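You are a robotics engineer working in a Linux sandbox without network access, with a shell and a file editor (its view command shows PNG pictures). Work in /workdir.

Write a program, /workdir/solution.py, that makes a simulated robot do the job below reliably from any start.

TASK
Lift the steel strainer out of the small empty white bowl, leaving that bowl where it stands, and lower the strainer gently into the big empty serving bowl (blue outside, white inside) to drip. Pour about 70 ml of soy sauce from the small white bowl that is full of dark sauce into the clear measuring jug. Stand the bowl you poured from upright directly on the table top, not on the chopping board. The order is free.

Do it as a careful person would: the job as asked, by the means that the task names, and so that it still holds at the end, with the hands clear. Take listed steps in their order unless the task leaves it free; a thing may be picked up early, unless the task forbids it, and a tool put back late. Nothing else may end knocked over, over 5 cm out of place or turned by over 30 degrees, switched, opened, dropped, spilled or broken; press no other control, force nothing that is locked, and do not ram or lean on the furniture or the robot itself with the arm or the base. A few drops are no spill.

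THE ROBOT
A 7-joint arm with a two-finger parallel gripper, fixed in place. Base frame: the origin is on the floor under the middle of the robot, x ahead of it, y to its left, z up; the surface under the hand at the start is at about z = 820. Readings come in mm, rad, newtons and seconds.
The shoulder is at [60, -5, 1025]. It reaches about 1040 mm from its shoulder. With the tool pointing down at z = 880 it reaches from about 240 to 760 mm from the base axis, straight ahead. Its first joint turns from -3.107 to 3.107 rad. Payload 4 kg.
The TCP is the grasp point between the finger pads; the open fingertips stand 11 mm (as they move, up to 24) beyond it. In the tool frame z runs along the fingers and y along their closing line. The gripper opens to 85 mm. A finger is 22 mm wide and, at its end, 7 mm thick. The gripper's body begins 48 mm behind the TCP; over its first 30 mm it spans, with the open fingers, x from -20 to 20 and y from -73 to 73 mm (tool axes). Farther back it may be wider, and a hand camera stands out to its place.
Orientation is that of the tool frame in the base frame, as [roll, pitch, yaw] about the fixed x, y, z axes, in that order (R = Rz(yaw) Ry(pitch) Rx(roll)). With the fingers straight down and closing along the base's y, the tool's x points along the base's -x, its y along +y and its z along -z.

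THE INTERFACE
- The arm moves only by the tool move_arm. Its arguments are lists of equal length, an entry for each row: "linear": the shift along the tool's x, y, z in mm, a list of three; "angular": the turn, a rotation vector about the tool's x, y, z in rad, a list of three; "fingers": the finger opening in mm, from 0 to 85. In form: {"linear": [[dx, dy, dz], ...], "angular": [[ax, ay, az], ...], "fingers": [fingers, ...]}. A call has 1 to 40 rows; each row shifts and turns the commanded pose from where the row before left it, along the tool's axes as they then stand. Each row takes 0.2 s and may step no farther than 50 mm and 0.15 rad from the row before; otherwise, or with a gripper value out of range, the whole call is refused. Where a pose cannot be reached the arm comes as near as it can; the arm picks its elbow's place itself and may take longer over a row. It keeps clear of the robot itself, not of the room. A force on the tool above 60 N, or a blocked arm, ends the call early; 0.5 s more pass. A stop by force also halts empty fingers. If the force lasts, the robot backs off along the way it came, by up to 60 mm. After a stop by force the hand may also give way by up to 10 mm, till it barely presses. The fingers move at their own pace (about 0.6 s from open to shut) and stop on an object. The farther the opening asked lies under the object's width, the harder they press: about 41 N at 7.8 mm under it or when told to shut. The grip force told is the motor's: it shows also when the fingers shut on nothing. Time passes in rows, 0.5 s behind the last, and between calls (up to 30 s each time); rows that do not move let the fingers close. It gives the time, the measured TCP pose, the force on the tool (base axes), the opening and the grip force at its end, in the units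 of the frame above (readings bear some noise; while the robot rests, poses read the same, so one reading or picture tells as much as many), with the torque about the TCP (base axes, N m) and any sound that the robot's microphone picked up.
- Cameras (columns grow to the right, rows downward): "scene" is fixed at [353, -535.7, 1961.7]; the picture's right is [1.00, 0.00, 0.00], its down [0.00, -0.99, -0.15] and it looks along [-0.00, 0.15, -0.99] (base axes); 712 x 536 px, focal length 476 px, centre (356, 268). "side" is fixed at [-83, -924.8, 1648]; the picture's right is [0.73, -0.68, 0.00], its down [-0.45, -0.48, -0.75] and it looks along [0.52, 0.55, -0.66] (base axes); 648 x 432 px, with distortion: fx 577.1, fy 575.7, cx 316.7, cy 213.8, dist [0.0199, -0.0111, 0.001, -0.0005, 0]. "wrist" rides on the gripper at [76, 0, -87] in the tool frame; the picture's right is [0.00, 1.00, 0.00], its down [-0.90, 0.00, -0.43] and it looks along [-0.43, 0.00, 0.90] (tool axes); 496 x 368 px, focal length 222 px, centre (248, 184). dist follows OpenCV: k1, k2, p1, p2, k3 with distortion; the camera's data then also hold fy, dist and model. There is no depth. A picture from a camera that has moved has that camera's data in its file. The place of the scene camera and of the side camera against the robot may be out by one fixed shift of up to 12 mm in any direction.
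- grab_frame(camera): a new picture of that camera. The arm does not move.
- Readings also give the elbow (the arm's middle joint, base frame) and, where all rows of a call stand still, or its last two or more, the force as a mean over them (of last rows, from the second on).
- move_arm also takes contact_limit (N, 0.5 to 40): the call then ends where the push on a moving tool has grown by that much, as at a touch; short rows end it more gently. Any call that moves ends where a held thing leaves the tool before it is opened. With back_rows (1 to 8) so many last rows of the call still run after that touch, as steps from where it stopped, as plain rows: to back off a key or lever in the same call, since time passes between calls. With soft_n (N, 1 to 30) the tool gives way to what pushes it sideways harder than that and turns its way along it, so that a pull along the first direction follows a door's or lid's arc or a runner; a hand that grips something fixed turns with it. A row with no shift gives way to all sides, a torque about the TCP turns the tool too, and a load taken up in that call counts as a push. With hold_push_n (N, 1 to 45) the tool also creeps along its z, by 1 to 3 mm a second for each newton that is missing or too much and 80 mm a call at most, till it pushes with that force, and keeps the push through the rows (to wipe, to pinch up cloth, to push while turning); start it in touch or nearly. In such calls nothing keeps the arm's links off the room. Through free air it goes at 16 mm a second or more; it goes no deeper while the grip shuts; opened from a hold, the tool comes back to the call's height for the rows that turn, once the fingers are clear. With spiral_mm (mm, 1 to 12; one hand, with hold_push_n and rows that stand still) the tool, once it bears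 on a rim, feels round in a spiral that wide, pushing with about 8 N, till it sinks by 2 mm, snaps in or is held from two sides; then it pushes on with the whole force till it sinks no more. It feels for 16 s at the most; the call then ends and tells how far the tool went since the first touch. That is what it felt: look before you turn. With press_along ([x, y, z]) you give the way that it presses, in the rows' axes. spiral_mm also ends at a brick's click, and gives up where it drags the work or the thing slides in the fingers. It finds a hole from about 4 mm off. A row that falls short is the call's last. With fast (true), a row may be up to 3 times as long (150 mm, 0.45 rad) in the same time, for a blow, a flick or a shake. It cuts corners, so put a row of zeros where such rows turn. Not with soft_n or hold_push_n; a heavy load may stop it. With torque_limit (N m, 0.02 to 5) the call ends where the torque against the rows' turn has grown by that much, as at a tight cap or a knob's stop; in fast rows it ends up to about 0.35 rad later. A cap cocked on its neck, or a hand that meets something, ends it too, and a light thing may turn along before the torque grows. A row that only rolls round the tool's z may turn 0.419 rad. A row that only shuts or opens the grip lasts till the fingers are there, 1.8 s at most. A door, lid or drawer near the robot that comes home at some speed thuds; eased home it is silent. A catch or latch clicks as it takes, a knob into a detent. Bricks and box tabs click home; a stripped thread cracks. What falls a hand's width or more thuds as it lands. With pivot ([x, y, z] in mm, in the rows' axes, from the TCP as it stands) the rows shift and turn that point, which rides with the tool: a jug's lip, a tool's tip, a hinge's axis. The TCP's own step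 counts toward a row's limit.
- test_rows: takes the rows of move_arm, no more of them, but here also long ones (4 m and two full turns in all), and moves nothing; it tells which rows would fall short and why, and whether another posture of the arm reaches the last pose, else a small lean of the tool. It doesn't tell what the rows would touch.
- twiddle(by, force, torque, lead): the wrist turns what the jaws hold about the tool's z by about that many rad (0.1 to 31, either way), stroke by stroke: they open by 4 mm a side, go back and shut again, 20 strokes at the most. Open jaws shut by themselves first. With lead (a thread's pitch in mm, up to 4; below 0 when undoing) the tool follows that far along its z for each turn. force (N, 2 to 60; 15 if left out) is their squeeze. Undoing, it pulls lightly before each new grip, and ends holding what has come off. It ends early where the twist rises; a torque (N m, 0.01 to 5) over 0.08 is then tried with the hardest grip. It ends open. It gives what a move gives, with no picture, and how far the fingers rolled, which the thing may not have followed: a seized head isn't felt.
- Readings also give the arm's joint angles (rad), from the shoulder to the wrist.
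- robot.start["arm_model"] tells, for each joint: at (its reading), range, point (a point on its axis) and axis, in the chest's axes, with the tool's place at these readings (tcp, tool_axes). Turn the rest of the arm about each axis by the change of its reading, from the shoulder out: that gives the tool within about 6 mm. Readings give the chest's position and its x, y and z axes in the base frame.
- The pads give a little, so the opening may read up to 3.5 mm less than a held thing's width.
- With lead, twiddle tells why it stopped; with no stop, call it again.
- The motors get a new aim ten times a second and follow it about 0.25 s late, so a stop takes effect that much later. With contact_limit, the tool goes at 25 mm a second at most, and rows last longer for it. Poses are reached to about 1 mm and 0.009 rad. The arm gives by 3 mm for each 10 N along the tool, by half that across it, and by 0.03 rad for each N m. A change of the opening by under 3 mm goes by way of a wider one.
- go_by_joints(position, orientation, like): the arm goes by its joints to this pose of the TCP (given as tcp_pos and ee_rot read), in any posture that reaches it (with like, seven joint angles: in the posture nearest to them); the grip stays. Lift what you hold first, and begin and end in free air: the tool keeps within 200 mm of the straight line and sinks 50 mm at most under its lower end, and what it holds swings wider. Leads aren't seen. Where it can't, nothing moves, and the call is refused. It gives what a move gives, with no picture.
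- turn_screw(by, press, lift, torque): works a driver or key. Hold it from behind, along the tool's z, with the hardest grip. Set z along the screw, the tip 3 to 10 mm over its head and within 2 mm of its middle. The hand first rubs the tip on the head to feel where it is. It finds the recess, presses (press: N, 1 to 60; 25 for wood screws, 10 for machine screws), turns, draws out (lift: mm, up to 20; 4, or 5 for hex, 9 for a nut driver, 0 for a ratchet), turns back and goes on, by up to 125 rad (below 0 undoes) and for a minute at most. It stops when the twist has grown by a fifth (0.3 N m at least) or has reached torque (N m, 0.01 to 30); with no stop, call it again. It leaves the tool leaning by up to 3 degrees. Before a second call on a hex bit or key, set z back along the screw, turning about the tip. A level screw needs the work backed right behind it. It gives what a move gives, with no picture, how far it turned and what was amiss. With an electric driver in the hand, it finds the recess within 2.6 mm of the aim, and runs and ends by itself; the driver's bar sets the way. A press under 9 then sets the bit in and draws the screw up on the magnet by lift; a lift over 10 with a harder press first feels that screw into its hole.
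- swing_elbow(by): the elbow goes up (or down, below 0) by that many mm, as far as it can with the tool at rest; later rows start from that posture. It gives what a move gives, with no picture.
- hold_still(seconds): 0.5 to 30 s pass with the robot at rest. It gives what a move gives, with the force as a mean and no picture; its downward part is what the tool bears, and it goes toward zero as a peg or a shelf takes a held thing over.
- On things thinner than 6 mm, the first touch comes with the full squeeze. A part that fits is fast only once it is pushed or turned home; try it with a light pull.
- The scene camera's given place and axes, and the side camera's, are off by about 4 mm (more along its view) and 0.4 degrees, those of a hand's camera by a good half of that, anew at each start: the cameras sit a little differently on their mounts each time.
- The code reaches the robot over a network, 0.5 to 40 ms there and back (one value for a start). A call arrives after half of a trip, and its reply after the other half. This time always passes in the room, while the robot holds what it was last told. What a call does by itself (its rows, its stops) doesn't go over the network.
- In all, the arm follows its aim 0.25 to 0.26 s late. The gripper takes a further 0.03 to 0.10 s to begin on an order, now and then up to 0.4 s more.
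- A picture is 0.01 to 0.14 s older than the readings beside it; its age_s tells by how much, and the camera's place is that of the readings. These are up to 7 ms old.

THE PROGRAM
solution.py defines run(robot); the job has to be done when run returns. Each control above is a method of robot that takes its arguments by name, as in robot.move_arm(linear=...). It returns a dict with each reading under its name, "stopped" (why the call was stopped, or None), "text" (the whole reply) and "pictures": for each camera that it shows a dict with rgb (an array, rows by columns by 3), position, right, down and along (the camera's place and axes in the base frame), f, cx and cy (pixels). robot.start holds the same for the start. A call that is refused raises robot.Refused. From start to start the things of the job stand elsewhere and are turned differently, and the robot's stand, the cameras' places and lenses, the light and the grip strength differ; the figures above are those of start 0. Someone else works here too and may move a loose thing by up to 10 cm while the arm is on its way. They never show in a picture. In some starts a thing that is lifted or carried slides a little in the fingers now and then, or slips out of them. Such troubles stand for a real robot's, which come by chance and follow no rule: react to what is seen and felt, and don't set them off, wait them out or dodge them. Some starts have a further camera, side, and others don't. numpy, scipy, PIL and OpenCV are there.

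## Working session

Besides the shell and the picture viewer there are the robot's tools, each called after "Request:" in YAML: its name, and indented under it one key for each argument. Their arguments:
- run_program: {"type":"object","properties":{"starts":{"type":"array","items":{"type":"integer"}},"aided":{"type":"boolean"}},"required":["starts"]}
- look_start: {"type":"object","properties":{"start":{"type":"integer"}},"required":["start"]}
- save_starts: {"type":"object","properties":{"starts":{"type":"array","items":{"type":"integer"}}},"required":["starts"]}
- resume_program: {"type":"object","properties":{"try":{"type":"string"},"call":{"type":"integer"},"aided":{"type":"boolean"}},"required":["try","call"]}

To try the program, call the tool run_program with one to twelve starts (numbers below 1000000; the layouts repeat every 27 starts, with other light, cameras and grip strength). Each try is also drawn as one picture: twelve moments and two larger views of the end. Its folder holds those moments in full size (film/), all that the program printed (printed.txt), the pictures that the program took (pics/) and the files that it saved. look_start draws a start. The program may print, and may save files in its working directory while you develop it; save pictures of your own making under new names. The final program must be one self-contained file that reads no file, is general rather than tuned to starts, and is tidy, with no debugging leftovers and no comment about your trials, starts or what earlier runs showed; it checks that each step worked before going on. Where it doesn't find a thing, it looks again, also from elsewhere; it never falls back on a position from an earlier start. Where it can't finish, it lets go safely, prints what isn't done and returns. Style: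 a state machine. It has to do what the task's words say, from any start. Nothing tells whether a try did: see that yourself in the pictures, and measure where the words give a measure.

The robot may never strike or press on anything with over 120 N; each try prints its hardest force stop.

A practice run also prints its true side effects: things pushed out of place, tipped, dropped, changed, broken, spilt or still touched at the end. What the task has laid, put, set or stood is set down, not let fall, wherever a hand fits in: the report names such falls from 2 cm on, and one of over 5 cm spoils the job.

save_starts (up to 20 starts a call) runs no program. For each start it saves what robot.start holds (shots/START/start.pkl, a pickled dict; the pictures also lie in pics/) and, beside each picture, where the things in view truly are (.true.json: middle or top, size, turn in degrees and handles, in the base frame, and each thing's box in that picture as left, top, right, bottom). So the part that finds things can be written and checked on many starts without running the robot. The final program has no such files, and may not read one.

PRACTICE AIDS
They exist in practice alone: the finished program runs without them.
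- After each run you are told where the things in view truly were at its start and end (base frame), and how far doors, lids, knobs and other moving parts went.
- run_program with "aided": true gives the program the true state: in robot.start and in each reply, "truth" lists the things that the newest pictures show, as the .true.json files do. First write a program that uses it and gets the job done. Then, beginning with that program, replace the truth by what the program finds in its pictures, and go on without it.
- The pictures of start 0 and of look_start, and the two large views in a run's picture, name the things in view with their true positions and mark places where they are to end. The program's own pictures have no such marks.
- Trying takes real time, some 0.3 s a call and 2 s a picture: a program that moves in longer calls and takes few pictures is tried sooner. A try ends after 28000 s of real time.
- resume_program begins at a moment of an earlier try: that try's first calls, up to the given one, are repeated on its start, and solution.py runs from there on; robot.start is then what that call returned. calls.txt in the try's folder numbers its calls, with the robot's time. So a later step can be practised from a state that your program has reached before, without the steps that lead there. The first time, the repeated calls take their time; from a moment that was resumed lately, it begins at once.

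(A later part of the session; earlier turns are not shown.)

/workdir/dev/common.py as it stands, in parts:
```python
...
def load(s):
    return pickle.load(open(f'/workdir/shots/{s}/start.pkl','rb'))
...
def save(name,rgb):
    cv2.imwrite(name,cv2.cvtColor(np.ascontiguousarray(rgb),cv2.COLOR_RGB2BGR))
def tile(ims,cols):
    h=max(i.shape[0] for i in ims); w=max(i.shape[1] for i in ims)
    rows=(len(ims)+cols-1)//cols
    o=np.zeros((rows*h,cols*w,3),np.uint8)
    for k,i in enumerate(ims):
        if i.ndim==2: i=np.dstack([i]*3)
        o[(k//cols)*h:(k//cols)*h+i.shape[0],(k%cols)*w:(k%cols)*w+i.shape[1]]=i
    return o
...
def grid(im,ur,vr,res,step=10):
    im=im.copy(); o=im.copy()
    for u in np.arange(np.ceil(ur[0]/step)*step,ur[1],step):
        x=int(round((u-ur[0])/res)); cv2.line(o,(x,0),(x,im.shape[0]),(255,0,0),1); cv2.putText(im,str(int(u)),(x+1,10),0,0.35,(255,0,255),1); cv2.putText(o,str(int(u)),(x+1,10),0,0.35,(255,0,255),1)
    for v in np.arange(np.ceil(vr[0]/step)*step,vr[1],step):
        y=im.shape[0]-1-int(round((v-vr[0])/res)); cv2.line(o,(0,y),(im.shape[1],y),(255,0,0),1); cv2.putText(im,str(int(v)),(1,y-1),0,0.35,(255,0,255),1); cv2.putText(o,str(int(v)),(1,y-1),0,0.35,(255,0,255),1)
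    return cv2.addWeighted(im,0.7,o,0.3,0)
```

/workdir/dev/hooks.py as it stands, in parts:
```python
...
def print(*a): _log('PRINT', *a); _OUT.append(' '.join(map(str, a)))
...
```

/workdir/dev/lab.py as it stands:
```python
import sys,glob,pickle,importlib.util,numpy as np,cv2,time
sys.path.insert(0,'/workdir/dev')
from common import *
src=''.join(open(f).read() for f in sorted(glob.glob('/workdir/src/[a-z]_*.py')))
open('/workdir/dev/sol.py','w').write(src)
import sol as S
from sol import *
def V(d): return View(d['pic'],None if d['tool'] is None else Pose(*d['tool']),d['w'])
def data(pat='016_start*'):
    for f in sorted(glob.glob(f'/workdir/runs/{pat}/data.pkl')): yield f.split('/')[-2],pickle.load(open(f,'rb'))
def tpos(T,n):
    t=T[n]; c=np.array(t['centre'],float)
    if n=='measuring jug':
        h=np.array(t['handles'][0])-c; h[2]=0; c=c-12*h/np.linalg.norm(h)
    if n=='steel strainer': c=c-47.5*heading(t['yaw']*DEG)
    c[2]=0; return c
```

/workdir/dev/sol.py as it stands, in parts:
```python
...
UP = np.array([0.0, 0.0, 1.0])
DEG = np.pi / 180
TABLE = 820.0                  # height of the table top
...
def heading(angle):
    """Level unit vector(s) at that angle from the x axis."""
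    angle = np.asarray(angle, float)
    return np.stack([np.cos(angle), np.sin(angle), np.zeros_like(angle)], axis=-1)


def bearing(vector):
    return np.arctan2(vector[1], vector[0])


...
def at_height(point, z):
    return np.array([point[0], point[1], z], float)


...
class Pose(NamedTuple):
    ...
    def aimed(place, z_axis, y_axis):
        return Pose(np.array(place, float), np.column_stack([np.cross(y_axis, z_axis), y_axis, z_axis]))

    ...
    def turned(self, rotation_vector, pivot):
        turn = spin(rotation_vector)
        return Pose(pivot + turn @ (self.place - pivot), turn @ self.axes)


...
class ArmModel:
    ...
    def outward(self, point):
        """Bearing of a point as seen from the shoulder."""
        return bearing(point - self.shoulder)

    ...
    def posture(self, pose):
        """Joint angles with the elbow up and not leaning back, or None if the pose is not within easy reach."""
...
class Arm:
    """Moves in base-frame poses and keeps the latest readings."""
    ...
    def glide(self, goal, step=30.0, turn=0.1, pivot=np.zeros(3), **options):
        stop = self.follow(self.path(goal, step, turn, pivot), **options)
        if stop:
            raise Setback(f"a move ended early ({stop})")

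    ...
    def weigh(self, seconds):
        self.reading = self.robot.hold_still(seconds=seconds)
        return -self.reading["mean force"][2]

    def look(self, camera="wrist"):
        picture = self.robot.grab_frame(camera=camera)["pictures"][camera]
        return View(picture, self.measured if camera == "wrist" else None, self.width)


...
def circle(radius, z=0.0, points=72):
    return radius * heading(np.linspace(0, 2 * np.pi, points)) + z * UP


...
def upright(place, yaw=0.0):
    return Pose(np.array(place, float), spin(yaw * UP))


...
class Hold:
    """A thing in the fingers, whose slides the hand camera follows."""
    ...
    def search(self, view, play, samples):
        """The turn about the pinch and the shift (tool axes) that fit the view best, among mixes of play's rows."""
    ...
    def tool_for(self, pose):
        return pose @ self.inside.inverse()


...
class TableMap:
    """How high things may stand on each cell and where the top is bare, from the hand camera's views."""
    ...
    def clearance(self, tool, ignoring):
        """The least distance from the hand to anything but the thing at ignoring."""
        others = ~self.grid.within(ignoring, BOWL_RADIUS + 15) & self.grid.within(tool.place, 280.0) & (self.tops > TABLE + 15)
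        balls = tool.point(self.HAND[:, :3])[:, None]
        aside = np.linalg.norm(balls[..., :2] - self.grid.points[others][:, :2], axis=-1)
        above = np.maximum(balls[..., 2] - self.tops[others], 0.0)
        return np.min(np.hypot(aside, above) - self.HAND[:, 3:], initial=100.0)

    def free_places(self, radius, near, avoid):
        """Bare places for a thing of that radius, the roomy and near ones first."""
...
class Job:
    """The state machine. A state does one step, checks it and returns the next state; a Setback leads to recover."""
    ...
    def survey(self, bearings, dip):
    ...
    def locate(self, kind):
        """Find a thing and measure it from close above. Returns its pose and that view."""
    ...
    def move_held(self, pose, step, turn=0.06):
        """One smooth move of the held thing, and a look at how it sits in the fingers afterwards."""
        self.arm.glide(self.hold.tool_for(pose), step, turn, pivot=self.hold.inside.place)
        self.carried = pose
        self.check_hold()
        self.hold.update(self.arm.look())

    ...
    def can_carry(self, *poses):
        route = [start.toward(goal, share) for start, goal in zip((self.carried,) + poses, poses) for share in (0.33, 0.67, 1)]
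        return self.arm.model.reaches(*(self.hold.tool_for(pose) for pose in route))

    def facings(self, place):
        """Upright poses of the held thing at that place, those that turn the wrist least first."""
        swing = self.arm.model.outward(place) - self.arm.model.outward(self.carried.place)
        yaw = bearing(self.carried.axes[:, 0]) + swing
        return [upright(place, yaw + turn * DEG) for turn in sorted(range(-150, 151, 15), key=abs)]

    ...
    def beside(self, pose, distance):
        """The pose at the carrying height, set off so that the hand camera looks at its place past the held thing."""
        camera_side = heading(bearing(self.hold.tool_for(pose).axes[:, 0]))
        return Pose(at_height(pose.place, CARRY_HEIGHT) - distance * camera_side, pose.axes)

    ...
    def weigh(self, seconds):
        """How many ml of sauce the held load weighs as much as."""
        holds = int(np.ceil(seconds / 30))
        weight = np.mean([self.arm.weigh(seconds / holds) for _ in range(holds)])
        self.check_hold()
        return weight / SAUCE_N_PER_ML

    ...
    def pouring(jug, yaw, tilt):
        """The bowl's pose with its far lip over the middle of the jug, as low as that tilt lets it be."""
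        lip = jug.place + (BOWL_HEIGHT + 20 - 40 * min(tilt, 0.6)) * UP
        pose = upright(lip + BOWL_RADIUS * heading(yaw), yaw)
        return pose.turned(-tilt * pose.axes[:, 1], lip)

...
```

Request:
run_program:
  starts: [125,126,127,128,129,130,131,132,133,134,135,136]
  aided: true

```text
start 125: the program ran to its end; ended at 500 s after 155 calls; force stops 0; side effects: none; picture: runs/018_start125/film.png
truly, at the start (base frame, mm): steel strainer middle [687.0, 55.0, 851.0], turned -173.0 degrees; serving bowl middle [440.0, 270.0, 870.0], turned -90.0 degrees; small bowl middle [737.0, -101.0, 845.0], turned 100.0 degrees; measuring jug middle [411.0, 11.0, 892.0], turned 89.0 degrees; work table top [680.0, 50.0, 820.0], turned -90.0 degrees
truly, at the end (base frame, mm): steel strainer middle [429.0, 257.0, 861.0], turned -138.0 degrees; serving bowl middle [440.0, 270.0, 870.0], turned -90.0 degrees; small bowl middle [536.0, -158.0, 841.0], turned 171.0 degrees; measuring jug middle [411.0, 11.0, 892.0], turned 89.0 degrees; work table top [680.0, 50.0, 820.0], turned -90.0 degrees
Done; about 75 ml poured. tilt 32.8

start 126: the program ran to its end; ended at 431 s after 157 calls; force stops 0; side effects: none; picture: runs/018_start126/film.png
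truly, at the start (base frame, mm): steel strainer middle [595.0, -376.0, 851.0], turned 142.0 degrees; serving bowl middle [423.0, -107.0, 870.0], turned -39.0 degrees; small bowl middle [554.0, -684.0, 841.0], turned -112.0 degrees; measuring jug middle [182.0, -323.0, 892.0], turned -62.0 degrees; work table top [587.0, -375.0, 820.0], turned -135.0 degrees
truly, at the end (base frame, mm): steel strainer middle [409.0, -98.0, 861.0], turned 150.0 degrees; serving bowl middle [423.0, -107.0, 870.0], turned -39.0 degrees; small bowl middle [312.0, -474.0, 841.0], turned -55.0 degrees; measuring jug middle [182.0, -323.0, 892.0], turned -62.0 degrees; work table top [587.0, -375.0, 820.0], turned -135.0 degrees; right table drawer middle [216.0, -450.0, 721.0], slid to 0.0 (shut 0.0, open 320.0)
truly, parts that move: right table drawer slides from 0 (shut) to 320 (open) mm: 0 at the start, 0 to 0 on the way, 0 at the end; left table drawer slides from 0 (shut) to 320 (open) mm: 0 at the start, 0 to 0 on the way, 0 at the end
put_down: a move ended early (out of reach) | Done; about 79 ml poured. tilt 34.7

start 127: the program ran to its end; ended at 429 s after 148 calls; force stops 0; side effects: none; picture: runs/018_start127/film.png
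truly, at the start (base frame, mm): steel strainer middle [631.0, -411.0, 851.0], turned 142.0 degrees; serving bowl middle [556.0, -31.0, 870.0], turned 47.0 degrees; small bowl middle [414.0, -451.0, 841.0], turned 167.0 degrees; measuring jug middle [320.0, -241.0, 892.0], turned -90.0 degrees; work table top [622.0, -410.0, 820.0], turned -135.0 degrees
truly, at the end (base frame, mm): steel strainer middle [539.0, -30.0, 861.0], turned 177.0 degrees; serving bowl middle [556.0, -31.0, 870.0], turned 47.0 degrees; small bowl middle [506.0, -280.0, 841.0], turned -87.0 degrees; measuring jug middle [320.0, -241.0, 892.0], turned -90.0 degrees; work table top [622.0, -410.0, 820.0], turned -135.0 degrees
Done; about 74 ml poured. tilt 32.8

start 128: the program ran to its end; ended at 499 s after 156 calls; force stops 0; side effects: none; picture: runs/018_start128/film.png
truly, at the start (base frame, mm): steel strainer middle [525.0, -376.0, 851.0], turned 142.0 degrees; serving bowl middle [432.0, -36.0, 870.0], turned -146.0 degrees; small bowl middle [461.0, -547.0, 845.0], turned 155.0 degrees; measuring jug middle [172.0, -331.0, 892.0], turned -142.0 degrees; work table top [516.0, -375.0, 820.0], turned -135.0 degrees
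truly, at the end (base frame, mm): steel strainer middle [416.0, -30.0, 861.0], turned 149.0 degrees; serving bowl middle [432.0, -36.0, 870.0], turned -146.0 degrees; small bowl middle [367.0, -256.0, 841.0], turned -57.0 degrees; measuring jug middle [172.0, -331.0, 892.0], turned -142.0 degrees; work table top [516.0, -375.0, 820.0], turned -135.0 degrees
Done; about 78 ml poured. tilt 34.0

start 129: the program ran to its end; ended at 589 s after 163 calls; force stops 0; side effects: none; picture: runs/018_start129/film.png
truly, at the start (base frame, mm): steel strainer middle [560.0, -411.0, 851.0], turned 142.0 degrees; serving bowl middle [499.0, -63.0, 870.0], turned 144.0 degrees; small bowl middle [487.0, -566.0, 845.0], turned 13.0 degrees; measuring jug middle [325.0, -309.0, 892.0], turned -92.0 degrees; work table top [552.0, -410.0, 820.0], turned -135.0 degrees
truly, at the end (base frame, mm): steel strainer middle [482.0, -61.0, 861.0], turned 178.0 degrees; serving bowl middle [499.0, -63.0, 870.0], turned 144.0 degrees; small bowl middle [299.0, -484.0, 841.0], turned 23.0 degrees; measuring jug middle [325.0, -309.0, 892.0], turned -92.0 degrees; work table top [552.0, -410.0, 820.0], turned -135.0 degrees
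truly, parts that move: right table drawer slides from 0 (shut) to 320 (open) mm: 0 at the start, 0 to 0 on the way, 0 at the end; left table drawer slides from 0 (shut) to 320 (open) mm: 0 at the start, 0 to 0 on the way, 0 at the end
Done; about 78 ml poured. tilt 32.3

start 130: the program ran to its end; ended at 531 s after 157 calls; force stops 0; side effects: none; picture: runs/018_start130/film.png
truly, at the start (base frame, mm): steel strainer middle [560.0, -411.0, 851.0], turned 142.0 degrees; serving bowl middle [371.0, -184.0, 870.0], turned -42.0 degrees; small bowl middle [554.0, -689.0, 841.0], turned -85.0 degrees; measuring jug middle [91.0, -487.0, 892.0], turned -112.0 degrees; work table top [552.0, -410.0, 820.0], turned -135.0 degrees
truly, at the end (base frame, mm): steel strainer middle [362.0, -170.0, 861.0], turned 124.0 degrees; serving bowl middle [371.0, -184.0, 870.0], turned -42.0 degrees; small bowl middle [299.0, -461.0, 841.0], turned -145.0 degrees; measuring jug middle [91.0, -487.0, 892.0], turned -112.0 degrees; work table top [552.0, -410.0, 820.0], turned -135.0 degrees; teaspoon middle [294.0, -640.0, 827.0], turned -35.0 degrees; side plate middle [180.0, -732.0, 830.0], turned -135.0 degrees
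slid strainer [-0.0, 4.38, 0.0] | Done; about 76 ml poured. tilt 30.9

start 131: the program ran to its end; ended at 372 s after 146 calls; force stops 0; side effects: none; picture: runs/018_start131/film.png
truly, at the start (base frame, mm): steel strainer middle [595.0, -376.0, 851.0], turned 142.0 degrees; serving bowl middle [433.0, -131.0, 870.0], turned 57.0 degrees; small bowl middle [565.0, -674.0, 841.0], turned -82.0 degrees; measuring jug middle [142.0, -370.0, 892.0], turned -159.0 degrees; work table top [587.0, -375.0, 820.0], turned -135.0 degrees
truly, at the end (base frame, mm): steel strainer middle [416.0, -125.0, 861.0], turned 161.0 degrees; serving bowl middle [433.0, -131.0, 870.0], turned 57.0 degrees; small bowl middle [656.0, -117.0, 841.0], turned -116.0 degrees; measuring jug middle [142.0, -370.0, 892.0], turned -159.0 degrees; work table top [587.0, -375.0, 820.0], turned -135.0 degrees; right table drawer middle [216.0, -450.0, 721.0], slid to 0.0 (shut 0.0, open 320.0)
truly, parts that move: right table drawer slides from 0 (shut) to 320 (open) mm: 0 at the start, 0 to 0 on the way, 0 at the end
Done; about 71 ml poured. tilt 31.1

start 132: the program ran to its end; ended at 416 s after 150 calls; force stops 0; side effects: none; picture: runs/018_start132/film.png
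truly, at the start (base frame, mm): steel strainer middle [595.0, -447.0, 851.0], turned 142.0 degrees; serving bowl middle [612.0, 0.0, 870.0], turned -49.0 degrees; small bowl middle [347.0, -452.0, 841.0], turned 18.0 degrees; measuring jug middle [149.0, -407.0, 892.0], turned 40.0 degrees; work table top [587.0, -445.0, 820.0], turned -135.0 degrees
truly, at the end (base frame, mm): steel strainer middle [596.0, 1.0, 861.0], turned -175.0 degrees; serving bowl middle [612.0, 0.0, 870.0], turned -49.0 degrees; small bowl middle [326.0, -278.0, 841.0], turned 64.0 degrees; measuring jug middle [149.0, -407.0, 892.0], turned 40.0 degrees; work table top [587.0, -445.0, 820.0], turned -135.0 degrees
Done; about 69 ml poured. tilt 31.7

start 133: the program ran to its end; ended at 540 s after 161 calls; force stops 0; side effects: none; picture: runs/018_start133/film.png
truly, at the start (base frame, mm): steel strainer middle [489.0, -411.0, 851.0], turned 142.0 degrees; serving bowl middle [544.0, 59.0, 870.0], turned -136.0 degrees; small bowl middle [490.0, -682.0, 841.0], turned -137.0 degrees; measuring jug middle [17.0, -425.0, 892.0], turned 60.0 degrees; work table top [481.0, -410.0, 820.0], turned -135.0 degrees
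truly, at the end (base frame, mm): steel strainer middle [527.0, 56.0, 861.0], turned -164.0 degrees; serving bowl middle [544.0, 59.0, 870.0], turned -136.0 degrees; small bowl middle [191.0, -356.0, 841.0], turned -7.0 degrees; measuring jug middle [17.0, -425.0, 892.0], turned 60.0 degrees; work table top [481.0, -410.0, 820.0], turned -135.0 degrees
truly, parts that move: right table drawer slides from 0 (shut) to 320 (open) mm: 0 at the start, 0 to 0 on the way, 0 at the end
Done; about 74 ml poured. tilt 31.8

start 134: the program ran to its end; ended at 405 s after 145 calls; force stops 0; side effects: none; picture: runs/018_start134/film.png
truly, at the start (base frame, mm): steel strainer middle [595.0, -376.0, 851.0], turned 142.0 degrees; serving bowl middle [461.0, -76.0, 870.0], turned 42.0 degrees; small bowl middle [631.0, -598.0, 841.0], turned 132.0 degrees; measuring jug middle [284.0, -418.0, 892.0], turned -136.0 degrees; work table top [587.0, -375.0, 820.0], turned -135.0 degrees
truly, at the end (base frame, mm): steel strainer middle [444.0, -76.0, 861.0], turned 170.0 degrees; serving bowl middle [461.0, -76.0, 870.0], turned 42.0 degrees; small bowl middle [670.0, -92.0, 841.0], turned 124.0 degrees; measuring jug middle [284.0, -418.0, 892.0], turned -136.0 degrees; work table top [587.0, -375.0, 820.0], turned -135.0 degrees; teaspoon middle [329.0, -605.0, 827.0], turned -35.0 degrees; chopping board middle [575.0, -455.0, 822.0], turned 47.0 degrees
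Done; about 70 ml poured. tilt 29.5

start 135: the program ran to its end; ended at 424 s after 157 calls; force stops 0; side effects: none; picture: runs/018_start135/film.png
truly, at the start (base frame, mm): steel strainer middle [595.0, -447.0, 851.0], turned 142.0 degrees; serving bowl middle [379.0, -223.0, 870.0], turned -139.0 degrees; small bowl middle [519.0, -758.0, 841.0], turned 61.0 degrees; measuring jug middle [208.0, -435.0, 892.0], turned 89.0 degrees; work table top [587.0, -445.0, 820.0], turned -135.0 degrees
truly, at the end (base frame, mm): steel strainer middle [364.0, -215.0, 861.0], turned 136.0 degrees; serving bowl middle [379.0, -223.0, 870.0], turned -139.0 degrees; small bowl middle [619.0, -205.0, 841.0], turned 38.0 degrees; measuring jug middle [208.0, -435.0, 892.0], turned 89.0 degrees; work table top [587.0, -445.0, 820.0], turned -135.0 degrees; teaspoon middle [329.0, -675.0, 827.0], turned -35.0 degrees
slid strainer [1.31, -7.0, 0.18] | slid sauce bowl [-9.37, 18.12, 0.42] | Done; about 71 ml poured. tilt 32.3

start 136: the program ran to its end; ended at 444 s after 154 calls; force stops 0; side effects: none; picture: runs/018_start136/film.png
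truly, at the start (base frame, mm): steel strainer middle [631.0, -411.0, 851.0], turned 142.0 degrees; serving bowl middle [622.0, 45.0, 870.0], turned 45.0 degrees; small bowl middle [552.0, -579.0, 845.0], turned 65.0 degrees; measuring jug middle [265.0, -438.0, 892.0], turned 17.0 degrees; work table top [622.0, -410.0, 820.0], turned -135.0 degrees
truly, at the end (base frame, mm): steel strainer middle [605.0, 42.0, 861.0], turned -173.0 degrees; serving bowl middle [622.0, 45.0, 870.0], turned 45.0 degrees; small bowl middle [361.0, -276.0, 841.0], turned -122.0 degrees; measuring jug middle [265.0, -438.0, 892.0], turned 17.0 degrees; work table top [622.0, -410.0, 820.0], turned -135.0 degrees; right table drawer middle [252.0, -485.0, 721.0], slid to 0.0 (shut 0.0, open 320.0); teaspoon middle [364.0, -640.0, 827.0], turned -35.0 degrees
truly, parts that move: right table drawer slides from 0 (shut) to 320 (open) mm: 0 at the start, 0 to 0 on the way, 0 at the end; left table drawer slides from 0 (shut) to 320 (open) mm: 0 at the start, 0 to 0 on the way, 0 at the end
slid strainer [0.44, -7.44, 0.06] | slid sauce bowl [-6.25, -1.87, 0.07] | Done; about 74 ml poured. tilt 31.5
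```

```bash
cd /workdir && cat > dev/pours.py <<'E'
import sys,glob,re
for f in sorted(glob.glob(f'/workdir/runs/{sys.argv[1]}/log.txt')):
    out=[];tt=None;jug=[]
    for l in open(f):
        m=re.search(r'TRUE tilt (\d+)',l)
        if m: tt=m.group(1)
        m=re.match(r'\s+weigh \((\d+),\) ([\d.-]+) tilt ([\d.]+) load (\S+)',l)
        if m:
            out.append(f'L{float(m.group(2)):.0f}' if m.group(4)=='None' else f'{m.group(3)}({tt})/{m.group(1)}s:{float(m.group(4))-float(m.group(2)):.0f}')
        m=re.search(r'watch_jug .*float32\(([\d.-]+)\), np.float32\(([\d.]+)\)',l)
        if m: jug.append(f'{float(m.group(1)):.2f}')
    print(f.split('/')[-2][4:],' '.join(out),'| jug',' '.join(jug))
E
python3 dev/pours.py '018*'; grep -h -A3 "measure measuring" runs/018*/log.txt | grep -c None; for s in runs/018*; do awk '/STATE carry_to_jug/{f=1} /STATE pour/{f=0} f&&/measure measuring/{printf "%s ", $(NF-1) $NF}' $s/log.txt; done; echo; grep -B6 -A6 "PRINT put_down" runs/018_start126/log.txt | cut -c1-170
```

```text
start125 L195 20.0(18)/8s:2 26.0(24)/8s:51 29.9(28)/60s:65 30.7(29)/60s:58 32.8(31)/60s:75 | jug 0.86 0.88 0.89 0.91 0.90
start126 L191 20.2(19)/8s:6 26.2(24)/8s:31 32.2(31)/30s:56 34.7(34)/60s:79 | jug 0.90 0.89 0.92 0.93
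start127 L193 20.0(19)/8s:14 26.0(25)/30s:42 30.8(30)/30s:59 32.8(32)/60s:74 | jug 0.90 0.82 0.77 0.77
start128 L188 20.1(19)/8s:20 26.1(25)/30s:39 31.6(30)/30s:60 33.3(32)/60s:66 34.0(33)/60s:78 | jug 0.87 0.78 0.76 0.77 0.76
start129 L194 20.0(20)/8s:19 26.0(26)/30s:56 28.5(29)/60s:57 30.8(31)/60s:66 31.5(32)/60s:65 32.3(32)/60s:78 | jug 0.85 0.82 0.88 0.86 0.88 0.85
start130 L193 20.0(20)/8s:20 26.0(27)/30s:57 28.3(29)/60s:60 30.2(31)/60s:66 30.9(32)/60s:76 | jug 0.94 0.88 0.80 0.80 0.80
start131 L190 20.0(20)/8s:24 26.0(26)/30s:41 31.1(31)/30s:71 | jug 0.78 0.77 0.80
start132 L192 20.0(19)/8s:10 26.0(26)/8s:42 30.9(30)/30s:66 31.7(30)/60s:69 | jug 0.86 0.87 0.88 0.89
start133 L196 20.1(20)/8s:22 26.1(26)/30s:60 27.8(27)/60s:60 29.6(29)/60s:60 31.8(32)/60s:74 | jug 0.66 0.72 0.76 0.76 0.77
start134 L195 20.0(20)/8s:19 26.0(26)/30s:50 29.5(30)/60s:70 | jug 0.90 0.91 0.91
start135 L197 20.0(18)/8s:10 26.0(24)/8s:47 30.0(28)/30s:57 32.3(30)/60s:71 | jug 0.70 0.68 0.71 0.68
start136 L193 20.0(20)/8s:21 26.0(26)/30s:43 30.7(31)/30s:65 31.5(32)/60s:74 | jug 0.70 0.77 0.82 0.87
6
[0.76,0.89] [0.76,0.84] [0.75,0.89] [0.77,0.91] [0.69,0.85] [0.72,0.63] [0.76,0.82] [0.69,0.88] [0.75,0.9] [0.8,0.88] [0.64,0.76] [0.46,0.91] [0.13,0.85] [0.71,1.0] [0.61,1.0] [0.3,1.0] [0.12,1.0] [0.67,0.83] [0.73,0.88] 
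  pic 48 wrist
   track [-1.04, 0.21, -0.0] [0.0, 0.0, -1.88] tilt 0.3 0.98 TRUE tilt 1 err [-2.  0.  0.]
  move 386.6 [398.0, -501.3, 1076.5] F [0.6, -0.4, -2.4] w 5.4   [-0.73, 0.5, 0.26, 1.18, 0.07, 1.18, -1.54]
  pic 49 wrist
   track [-0.83, -0.0, -0.0] [0.0, 0.0, -0.88] tilt 0.2 0.99 TRUE tilt 1 err [-0. -1.  0.]
  move 391.1 [484.9, -628.5, 1077.3] F [0.4, -0.6, -0.4] w 5.4  SHORT [-0.95, 1.07, 0.16, 0.03, -0.09, 1.68, -1.13]
PRINT put_down: a move ended early (out of reach)
STATE recover 391.1
STATE put_down 391.1
  move 395.4 [399.6, -502.3, 1076.9] F [-0.3, -0.5, -1.4] w 5.4   [-0.7, 0.5, 0.3, 1.17, 0.04, 1.18, -1.51]
  pic 50 wrist
   track [-0.42, 0.21, -0.0] [0.0, 0.0, -0.13] tilt 0.5 0.98 TRUE tilt 1 err [-1. -1. -1.]
  move 401.4 [301.5, -466.8, 1077.2] F [-0.6, 0.8, -0.3] w 5.4   [-1.1, 0.28, 0.11, 1.48, -0.2, 1.06, -0.47]
```

```bash
cd /workdir && cp solution.py dev/last_solution.py && cat dev/sol.py > solution.py && cat >> solution.py <<'E'

def run(robot):
    import json
    arm = Arm(robot); out = {}
    home = arm.pose
    for name, pose in (('a', home), ('b', home.turned(0.55 * home.axes[:, 0], home.place)), ('c', home.turned(-0.55 * home.axes[:, 0], home.place)), ('d', home)):
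        arm.glide(pose)
        out[name] = [arm.weigh(30) for _ in range(16)]
    out['short'] = [arm.weigh(5) for _ in range(40)]
    json.dump(out, open('w.json', 'w'))
    arm.glide(home.turned(-1.2 * home.axes[:, 1], home.place)); arm.look()
E
```

```text
(no output)
```

Request:
run_program:
  starts: [0,125]
  aided: true

```text
start 0: the program ran to its end; ended at 2191 s after 110 calls; force stops 0; side effects: none; picture: runs/019_start0/film.png
truly, at the start (base frame, mm): steel strainer middle [595.0, -447.0, 851.0], turned 142.0 degrees; serving bowl middle [379.0, -223.0, 870.0], turned -139.0 degrees; small bowl middle [519.0, -758.0, 841.0], turned 61.0 degrees; measuring jug middle [208.0, -435.0, 892.0], turned 89.0 degrees; work table top [587.0, -445.0, 820.0], turned -135.0 degrees
truly, at the end (base frame, mm): steel strainer middle [595.0, -447.0, 851.0], turned 142.0 degrees; serving bowl middle [379.0, -223.0, 870.0], turned -139.0 degrees; small bowl middle [519.0, -758.0, 841.0], turned 61.0 degrees; measuring jug middle [208.0, -435.0, 892.0], turned 89.0 degrees; work table top [587.0, -445.0, 820.0], turned -135.0 degrees

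start 125: the program ran to its end; ended at 2192 s after 110 calls; force stops 0; side effects: none; picture: runs/019_start125/film.png
truly, at the start (base frame, mm): steel strainer middle [687.0, 55.0, 851.0], turned -173.0 degrees; serving bowl middle [440.0, 270.0, 870.0], turned -90.0 degrees; small bowl middle [737.0, -101.0, 845.0], turned 100.0 degrees; measuring jug middle [411.0, 11.0, 892.0], turned 89.0 degrees; work table top [680.0, 50.0, 820.0], turned -90.0 degrees
truly, at the end (base frame, mm): steel strainer middle [687.0, 55.0, 851.0], turned -173.0 degrees; serving bowl middle [440.0, 270.0, 870.0], turned -90.0 degrees; small bowl middle [737.0, -101.0, 845.0], turned 100.0 degrees; measuring jug middle [411.0, 11.0, 892.0], turned 89.0 degrees; work table top [680.0, 50.0, 820.0], turned -90.0 degrees
```

```bash
cd /workdir && python3 - <<'E'
import json,glob,numpy as np
np.set_printoptions(precision=1,suppress=True,linewidth=200)
for f in glob.glob('runs/019*/w.json'):
    d=json.load(open(f))
    for k,v in d.items():
        v=np.array(v)/0.01109; print(k,'mean %.1f sd %.1f'%(v.mean(),v.std()),v if k!='short' else '')
E
```

```text
a mean 0.2 sd 2.4 [-2.7  4.5  1.8  0.9 -4.5  3.6 -1.8 -1.8 -0.9  2.7  0.9 -2.7 -0.9  1.8  0.9  1.8]
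b mean 0.1 sd 2.8 [-1.8 -4.5 -0.   5.4  2.7 -0.   0.9 -3.6 -0.  -1.8  0.9 -5.4  2.7  2.7  0.9  1.8]
c mean -0.7 sd 2.4 [-0.  -0.9 -5.4  0.9 -2.7 -2.7 -1.8 -0.   1.8  4.5 -1.8 -0.  -3.6  2.7 -1.8 -0.9]
d mean -0.7 sd 2.7 [-2.7  3.6 -0.  -0.   0.9  4.5 -3.6  0.9 -0.  -3.6 -5.4 -4.5 -0.   1.8 -1.8 -0.9]
short mean -0.4 sd 5.0 
a mean -1.5 sd 1.9 [-3.6 -1.8 -2.7 -2.7  0.9 -0.9 -1.8 -4.5 -2.7  0.9  0.9 -0.9 -2.7 -4.5  1.8 -0. ]
b mean -0.1 sd 3.3 [-9.  -3.6 -1.8  2.7 -4.5 -0.  -0.   1.8  1.8  1.8  1.8 -0.   4.5  0.9  3.6 -0.9]
c mean -0.2 sd 2.2 [-2.7 -5.4  1.8  1.8  0.9 -0.9  0.9  2.7 -1.8 -1.8  0.9 -1.8  2.7 -0.  -1.8  0.9]
d mean 0.1 sd 2.0 [-1.8  3.6 -0.9  3.6 -0.  -0.9 -2.7 -2.7 -1.8  1.8  0.9  2.7 -0.  -0.  -0.  -0.9]
short mean 2.3 sd 5.6 
```

```bash
cd /workdir && cat > dev/exp_pour.py <<'E'

def _pour(self):
    jug, yaw = self.known[Jug], bearing(self.carried.axes[:, 0])
    self.load = (self.load + 2 * self.weigh(120)) / 3
    self.move_held(self.pouring(jug, yaw, 10 * DEG), 8.0, 0.04)
    self.hold.update = lambda view: None
    for t in [23, 23] + list(np.arange(23.75, 32.1, 0.75)):
        self.pour_tilt = t * DEG
        self.move_held(self.pouring(jug, yaw, self.pour_tilt), 6.0, 0.015)
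        self.arm.weigh(3)
        self.poured = self.load - self.weigh(90)
    self.pour_over = True
    del self.hold.update
    self.move_held(self.pouring(jug, yaw, 0.0), 8.0, 0.04)
    self.poured = self.load - self.weigh(120)
    return self.put_down
_pour.__name__ = 'pour'; Job.pour = _pour
_i0 = Job.__init__
def _init(self, robot): _i0(self, robot); self.strainer_placed = True; self.survey(*self.SURVEYS[0]); self.locate(ServingBowl)
Job.__init__ = _init
def _finish(self):
    jug = at_height(self.known[Jug].place, TABLE + 15)
    for aside in (-60, 60):
        course = self.arm.model.outward(jug) + aside * DEG
        for pitch in (50, 65):
            pose = Pose.aimed(jug - 150 * heading(course) + 130 * UP, np.cos(pitch * DEG) * heading(course) - np.sin(pitch * DEG) * UP, heading(course + np.pi / 2))
    return self.report
E
python3 - <<'E'
s=open('/workdir/dev/exp_pour.py').read(); s=s[:s.index('def _finish')]; open('/workdir/dev/exp_pour.py','w').write(s)
E
cat dev/sol.py dev/exp_pour.py dev/hooks.py > solution.py
```

```text
(no output)
```

Request:
run_program:
  starts: [133,134]
  aided: true

```text
start 133: the program ran to its end; ended at 1820 s after 186 calls; force stops 0; side effects: none; picture: runs/020_start133/film.png
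truly, at the start (base frame, mm): steel strainer middle [489.0, -411.0, 851.0], turned 142.0 degrees; serving bowl middle [544.0, 59.0, 870.0], turned -136.0 degrees; small bowl middle [490.0, -682.0, 841.0], turned -137.0 degrees; measuring jug middle [17.0, -425.0, 892.0], turned 60.0 degrees; work table top [481.0, -410.0, 820.0], turned -135.0 degrees
truly, at the end (base frame, mm): steel strainer middle [489.0, -411.0, 851.0], turned 142.0 degrees; serving bowl middle [544.0, 59.0, 870.0], turned -136.0 degrees; small bowl middle [209.0, -503.0, 841.0], turned 153.0 degrees; measuring jug middle [17.0, -425.0, 892.0], turned 60.0 degrees; work table top [481.0, -410.0, 820.0], turned -135.0 degrees
truly, parts that move: right table drawer slides from 0 (shut) to 320 (open) mm: 0 at the start, 0 to 0 on the way, 0 at the end
put_down: a move ended early (out of reach) | Done; about 75 ml poured. tilt 32.0

start 134: the program ran to its end; ended at 1934 s after 232 calls; force stops 0; side effects: bowl full is still touched; picture: runs/020_start134/film.png
truly, at the start (base frame, mm): steel strainer middle [595.0, -376.0, 851.0], turned 142.0 degrees; serving bowl middle [461.0, -76.0, 870.0], turned 42.0 degrees; small bowl middle [631.0, -598.0, 841.0], turned 132.0 degrees; measuring jug middle [284.0, -418.0, 892.0], turned -136.0 degrees; work table top [587.0, -375.0, 820.0], turned -135.0 degrees
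truly, at the end (base frame, mm): steel strainer middle [595.0, -376.0, 851.0], turned 142.0 degrees; serving bowl middle [461.0, -76.0, 870.0], turned 42.0 degrees; small bowl middle [590.0, -574.0, 1049.0], turned 133.0 degrees; measuring jug middle [284.0, -418.0, 892.0], turned -136.0 degrees; work table top [587.0, -375.0, 820.0], turned -135.0 degrees; chopping board middle [575.0, -455.0, 822.0], turned 47.0 degrees; small bowl middle [630.0, -411.0, 845.0], turned 47.0 degrees; lid middle [690.0, -760.0, 887.0], turned -125.0 degrees; teaspoon middle [329.0, -605.0, 827.0], turned -35.0 degrees; lid middle [612.0, -824.0, 887.0], turned -141.0 degrees; salt jar middle [690.0, -760.0, 855.0], turned -125.0 degrees; green bowl middle [778.0, -643.0, 841.0], turned -135.0 degrees; aluminium pot middle [747.0, -326.0, 876.0], turned 47.0 degrees; sugar jar middle [612.0, -824.0, 855.0], turned -141.0 degrees; mortar middle [916.0, -505.0, 865.0], turned -135.0 degrees; side plate middle [216.0, -696.0, 830.0], turned -135.0 degrees
put_down: a move ended early (out of reach) | put_down: a move ended early (out of reach) | put_down: a move ended early (out of reach) | put_down: a move ended early (out of reach) | put_down: a move ended early (out of reach) | put_down: a move ended early (out of reach) | put_down: a move ended early (out of reach) | put_down: a move ended early (out of reach) | put_down: a move ended early (out of reach) | put_down: a move ended early (out of reach) | put_down: a move ended early (out of reach) | put_down: a move ended early (out of reach) | put_down: a move ended early (out of reach) | put_down: a move ended early (out of reach) | put_down: a move ended early (out of reach) | put_down: a move ended early (out of reach) | put_down: a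 move ended early (out of reach) | put_down: a move ended early (out of reach) | put_down: a move ended early (out of reach) | put_down: a move ended early (out of reach) | put_down: a move ended early (out of reach) | put_down: a move ended early (out of reach) | put_down: a move ended early (out of reach) | put_down: a move ended early (out of reach) | put_down: a move ended early (out of reach) | Not done: the pour is not as asked: about 75 ml left the bowl | Not done: the sauce bowl has not been stood on the table top tilt 32.0
```

```bash
cd /workdir && python3 dev/pours.py '020*' | sed 's/(\w*)\/90s//g'; grep -h "weigh (120" runs/020*/log.txt
```

```text
start133 L188 14.0(0)/120s:-4 23.0:36 23.0:39 23.8:38 24.5:44 25.2:49 26.0:54 26.8:54 27.5:53 28.2:62 29.0:63 29.8:68 30.5:67 31.3:74 32.0:80 32.0(1)/120s:75 | jug 
start134 L194 14.0(0)/120s:0 23.0:36 23.0:36 23.8:36 24.5:37 25.2:43 26.0:50 26.8:56 27.5:57 28.2:53 29.0:57 29.8:70 30.5:70 31.3:72 32.0:72 32.0(0)/120s:75 | jug 
   weigh (120,) 192.4 tilt 14.0 load 188.08692592893294
   weigh (120,) 115.7 tilt 32.0 load 190.9435618942805
   weigh (120,) 193.0 tilt 14.0 load 193.49949933695981
   weigh (120,) 118.6 tilt 32.0 load 193.19880081429164
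```

```bash
cd /workdir && awk '/STATE put_down/{f=1} f' runs/020_start134/log.txt | grep -v "pic\|track" | cut -c1-150 | head -32; grep -h -A1 "note put_down" runs/018*/log.txt | sed 's/np.float..//g' | cut -c1-130 | grep note
```

```text
STATE put_down 1762.3
  move 1763.6 [206.1, -353.0, 1082.7] F [-0.2, 0.1, -1.3] w 5.2   [-1.18, 0.02, 0.16, 1.76, -0.21, 1.17, -0.7]
  move 1768.2 [333.3, -424.4, 1079.8] F [0.5, -0.7, -1.3] w 5.2   [-1.0, 0.28, 0.1, 1.46, -0.18, 1.16, -0.95]
  move 1771.5 [460.1, -496.5, 1080.7] F [0.5, -0.7, -1.0] w 5.2   [-0.9, 0.61, 0.08, 0.94, -0.15, 1.33, -1.13]
  move 1774.4 [547.0, -545.5, 1080.2] F [0.2, -0.2, -0.9] w 5.2  SHORT [-0.87, 1.05, 0.17, 0.04, -0.24, 1.77, -1.27]
PRINT put_down: a move ended early (out of reach)
STATE recover 1774.4
STATE put_down 1774.4
  move 1776.8 [460.4, -496.7, 1080.9] F [0.8, 0.3, -0.9] w 5.2   [-0.86, 0.61, 0.17, 0.95, -0.21, 1.33, -1.11]
  move 1781.1 [548.4, -545.4, 1078.4] F [0.3, -0.1, -1.8] w 5.2  SHORT [-0.87, 1.04, 0.18, 0.08, -0.26, 1.75, -1.26]
PRINT put_down: a move ended early (out of reach)
STATE recover 1781.1
STATE put_down 1781.1
  move 1783.4 [459.4, -498.0, 1081.2] F [0.1, 0.8, -1.8] w 5.2   [-0.86, 0.61, 0.18, 0.94, -0.22, 1.34, -1.09]
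  move 1787.7 [547.5, -546.9, 1080.3] F [0.0, -0.6, -1.9] w 5.2  SHORT [-0.87, 1.05, 0.22, 0.04, -0.3, 1.77, -1.26]
PRINT put_down: a move ended early (out of reach)
STATE recover 1787.7
STATE put_down 1787.7
  move 1790.0 [461.2, -496.9, 1078.3] F [-0.1, -0.1, -1.1] w 5.2   [-0.83, 0.61, 0.24, 0.96, -0.26, 1.32, -1.07]
  move 1794.0 [550.0, -545.7, 1078.1] F [0.3, 0.0, -1.4] w 5.2  SHORT [-0.87, 1.05, 0.27, 0.04, -0.36, 1.76, -1.27]
PRINT put_down: a move ended early (out of reach)
STATE recover 1794.0
STATE put_down 1794.0
  move 1796.3 [460.5, -497.6, 1078.9] F [-0.5, 0.1, -1.4] w 5.2   [-0.81, 0.61, 0.29, 0.95, -0.3, 1.34, -1.05]
  move 1800.9 [546.8, -545.5, 1078.2] F [-0.5, -0.2, -0.9] w 5.2  SHORT [-0.87, 1.05, 0.31, 0.04, -0.38, 1.77, -1.26]
PRINT put_down: a move ended early (out of reach)
STATE recover 1800.9
STATE put_down 1800.9
  move 1803.3 [459.6, -496.9, 1082.3] F [0.1, 0.7, -1.4] w 5.2   [-0.79, 0.62, 0.33, 0.93, -0.31, 1.37, -1.04]
  move 1807.3 [546.0, -545.5, 1079.6] F [0.0, -0.4, -1.8] w 5.2  SHORT [-0.87, 1.05, 0.33, 0.04, -0.41, 1.78, -1.26]
PRINT put_down: a move ended early (out of reach)
STATE recover 1807.3
```

```bash
cd /workdir && cat > dev/v3.py <<'E'
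from lab import *
ims=[]
for run in ('020_start134','020_start133','018_start126'):
    W=pickle.load(open(f'/workdir/runs/{run}/views.pkl','rb'))
    hv=[V(d) for d in W if d['cam']=='wrist' and d['inside'] is None and d['state'] not in('check_bowl','check_jug')]
    T=W[-1]['truth']; T0=W[0]['truth']
    st=[(at_height(tpos(T,'measuring jug'),965),102.),(at_height(tpos(T,'serving bowl'),920),128.5),(at_height(tpos(T0,'small bowl'),864),55.)]
    if run[:3]=='018': st+=[(at_height(tpos(T,'aluminium pot'),931),129.),(at_height(tpos(T0,'steel strainer'),873),55.)]
    m=TableMap(hv,st)
    im=np.dstack([np.clip((m.tops-820)*1.2,0,255),m.bare*200,np.zeros_like(m.tops)]).astype(np.uint8)
    im=cv2.resize(im[::-1],None,fx=2,fy=2,interpolation=cv2.INTER_NEAREST)
    for p in m.free_places(51,st[0][0],[]):
        c=(p[:2]-m.grid.points[0,0,:2])/2.5; cv2.circle(im,(int(c[0]),im.shape[0]-int(c[1])),20,(255,255,255),1); print(run,p[:2].round())
    ims.append(im)
save('/tmp/a.png',tile(ims,3))
E
cd dev && python3 v3.py
```

```text
020_start134 [ 457. -291.]
020_start134 [ 572. -226.]
020_start133 [ 203. -478.]
020_start133 [ 203. -393.]
020_start133 [ 208. -438.]
020_start133 [   3. -593.]
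018_start126 [ 367. -362.]
018_start126 [ 352. -402.]
018_start126 [ 647. -112.]
```

View /tmp/a.png

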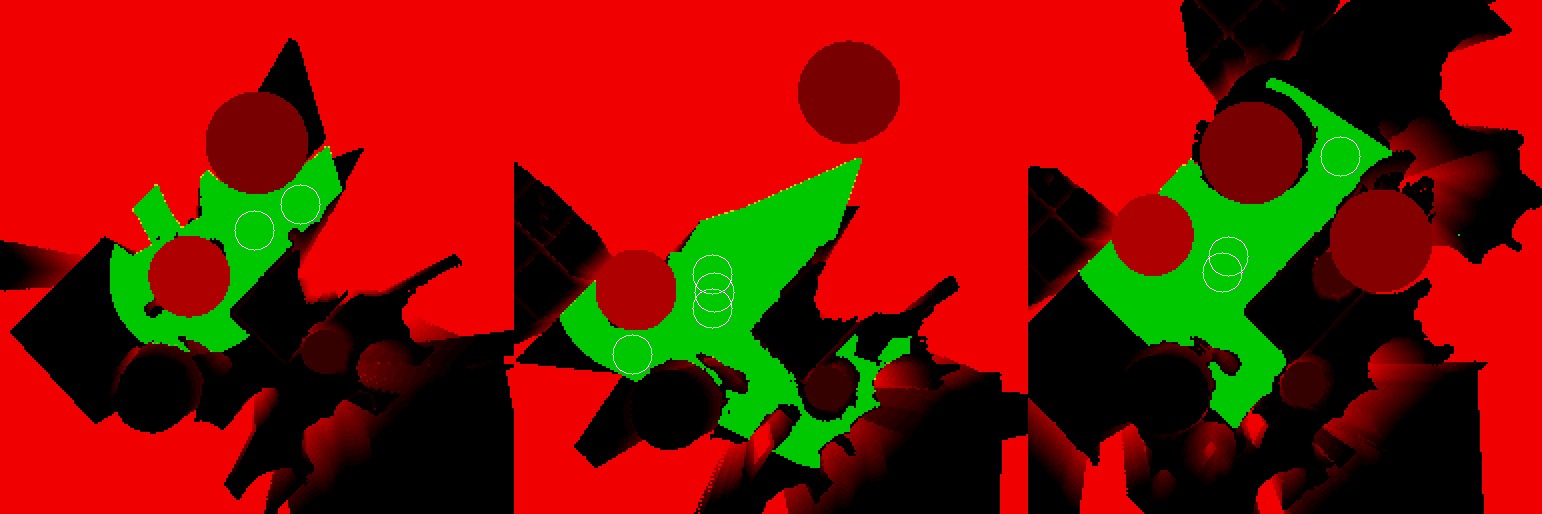

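```bash
cd /workdir && cat > dev/v4.py <<'E'
from lab import *
import types
for run,s in (('020_start134',26),('018_start126',18)):
    W=pickle.load(open(f'/workdir/runs/{run}/views.pkl','rb'))
    hv=[V(d) for d in W if d['cam']=='wrist' and d['inside'] is None and d['state'] not in('check_bowl','check_jug')]
    T=W[-1]['truth']; T0=W[0]['truth']
    st=[(at_height(tpos(T,'measuring jug'),965),102.),(at_height(tpos(T,'serving bowl'),920),128.5),(at_height(tpos(T0,'small bowl'),864),55.)]
    m=TableMap(hv,st)
    d=[d for d in W if d['state']=='put_down'][0]
    rb=types.SimpleNamespace(start=load(s),Refused=KeyError)
    j=Job(rb); j.hold=Hold.__new__(Hold); j.hold.inside=Pose(*d['inside']); c=Pose(*d['tool'])@j.hold.inside
    j.carried=upright(c.place,bearing(c.axes[:,0])); print(run,c.place.round(),j.arm.model.posture(Pose(*d['tool'])),j.arm.model.limits[:,1])
    for p in m.free_places(51,c.place,[]):
        for pose in j.facings(at_height(p,862))[:7]:
            print(p[:2].round(),round(bearing(pose.axes[:,0])/DEG),round(m.clearance(j.hold.tool_for(pose),p)),j.can_carry(j.beside(pose,70),j.beside(pose,0),pose),[None if (q:=j.arm.model.posture(j.hold.tool_for(x))) is None else q[[1,3,5,6]].round(2).tolist() for x in (j.beside(pose,70),pose)])
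        break
E
cd dev && python3 v4.py
```

```text
020_start134 [ 250. -379. 1072.] [-1.33584908e+00  2.27127501e-02  2.84310566e-08  1.75590596e+00
 -2.06956482e-01  1.17158738e+00 -7.02490363e-01] [3.05433 2.19911 3.05433 2.53073 3.05433 2.04204 3.05433]
[ 457. -291.] 177 -20 True [[0.07, 1.71, 1.13, -0.9], [0.43, 1.99, 0.54, -0.51]]
[ 457. -291.] 162 -20 True [[0.08, 1.7, 1.09, -1.31], [0.4, 2.05, 0.45, -0.94]]
[ 457. -291.] -168 -19 True [[0.1, 1.68, 1.21, -0.51], [0.48, 1.9, 0.66, -0.19]]
[ 457. -291.] 147 -14 True [[0.12, 1.65, 1.09, -1.72], [0.39, 2.07, 0.41, -1.49]]
[ 457. -291.] -153 -19 True [[0.16, 1.61, 1.31, -0.17], [0.54, 1.79, 0.79, 0.07]]
[ 457. -291.] 132 -3 True [[0.19, 1.57, 1.14, -2.08], [0.39, 2.06, 0.44, -2.05]]
[ 457. -291.] -138 -21 True [[0.24, 1.51, 1.41, 0.13], [0.6, 1.67, 0.91, 0.29]]
018_start126 [ 182. -258. 1069.] [-5.55962906e-01 -1.40323225e-01  9.93610652e-07  1.95881427e+00
  3.60427436e-01  1.40993727e+00 -2.85095024e+00] [3.05433 2.19911 3.05433 2.53073 3.05433 2.04204 3.05433]
[ 374. -328.] 99 -20 False [[0.36, 1.38, 1.43, -2.69], None]
[ 374. -328.] 84 -20 False [[0.48, 1.2, 1.57, -2.88], None]
[ 374. -328.] 114 -18 True [[0.24, 1.55, 1.29, -2.48], [0.42, 2.08, 0.61, -2.77]]
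[ 374. -328.] 69 -21 False [None, None]
[ 374. -328.] 129 -13 True [[0.13, 1.69, 1.16, -2.21], [0.37, 2.18, 0.45, -2.53]]
[ 374. -328.] 54 -9 False [None, [0.69, 1.54, 1.17, 2.84]]
[ 374. -328.] 144 -14 True [[0.02, 1.81, 1.05, -1.88], [0.33, 2.25, 0.3, -2.15]]
```

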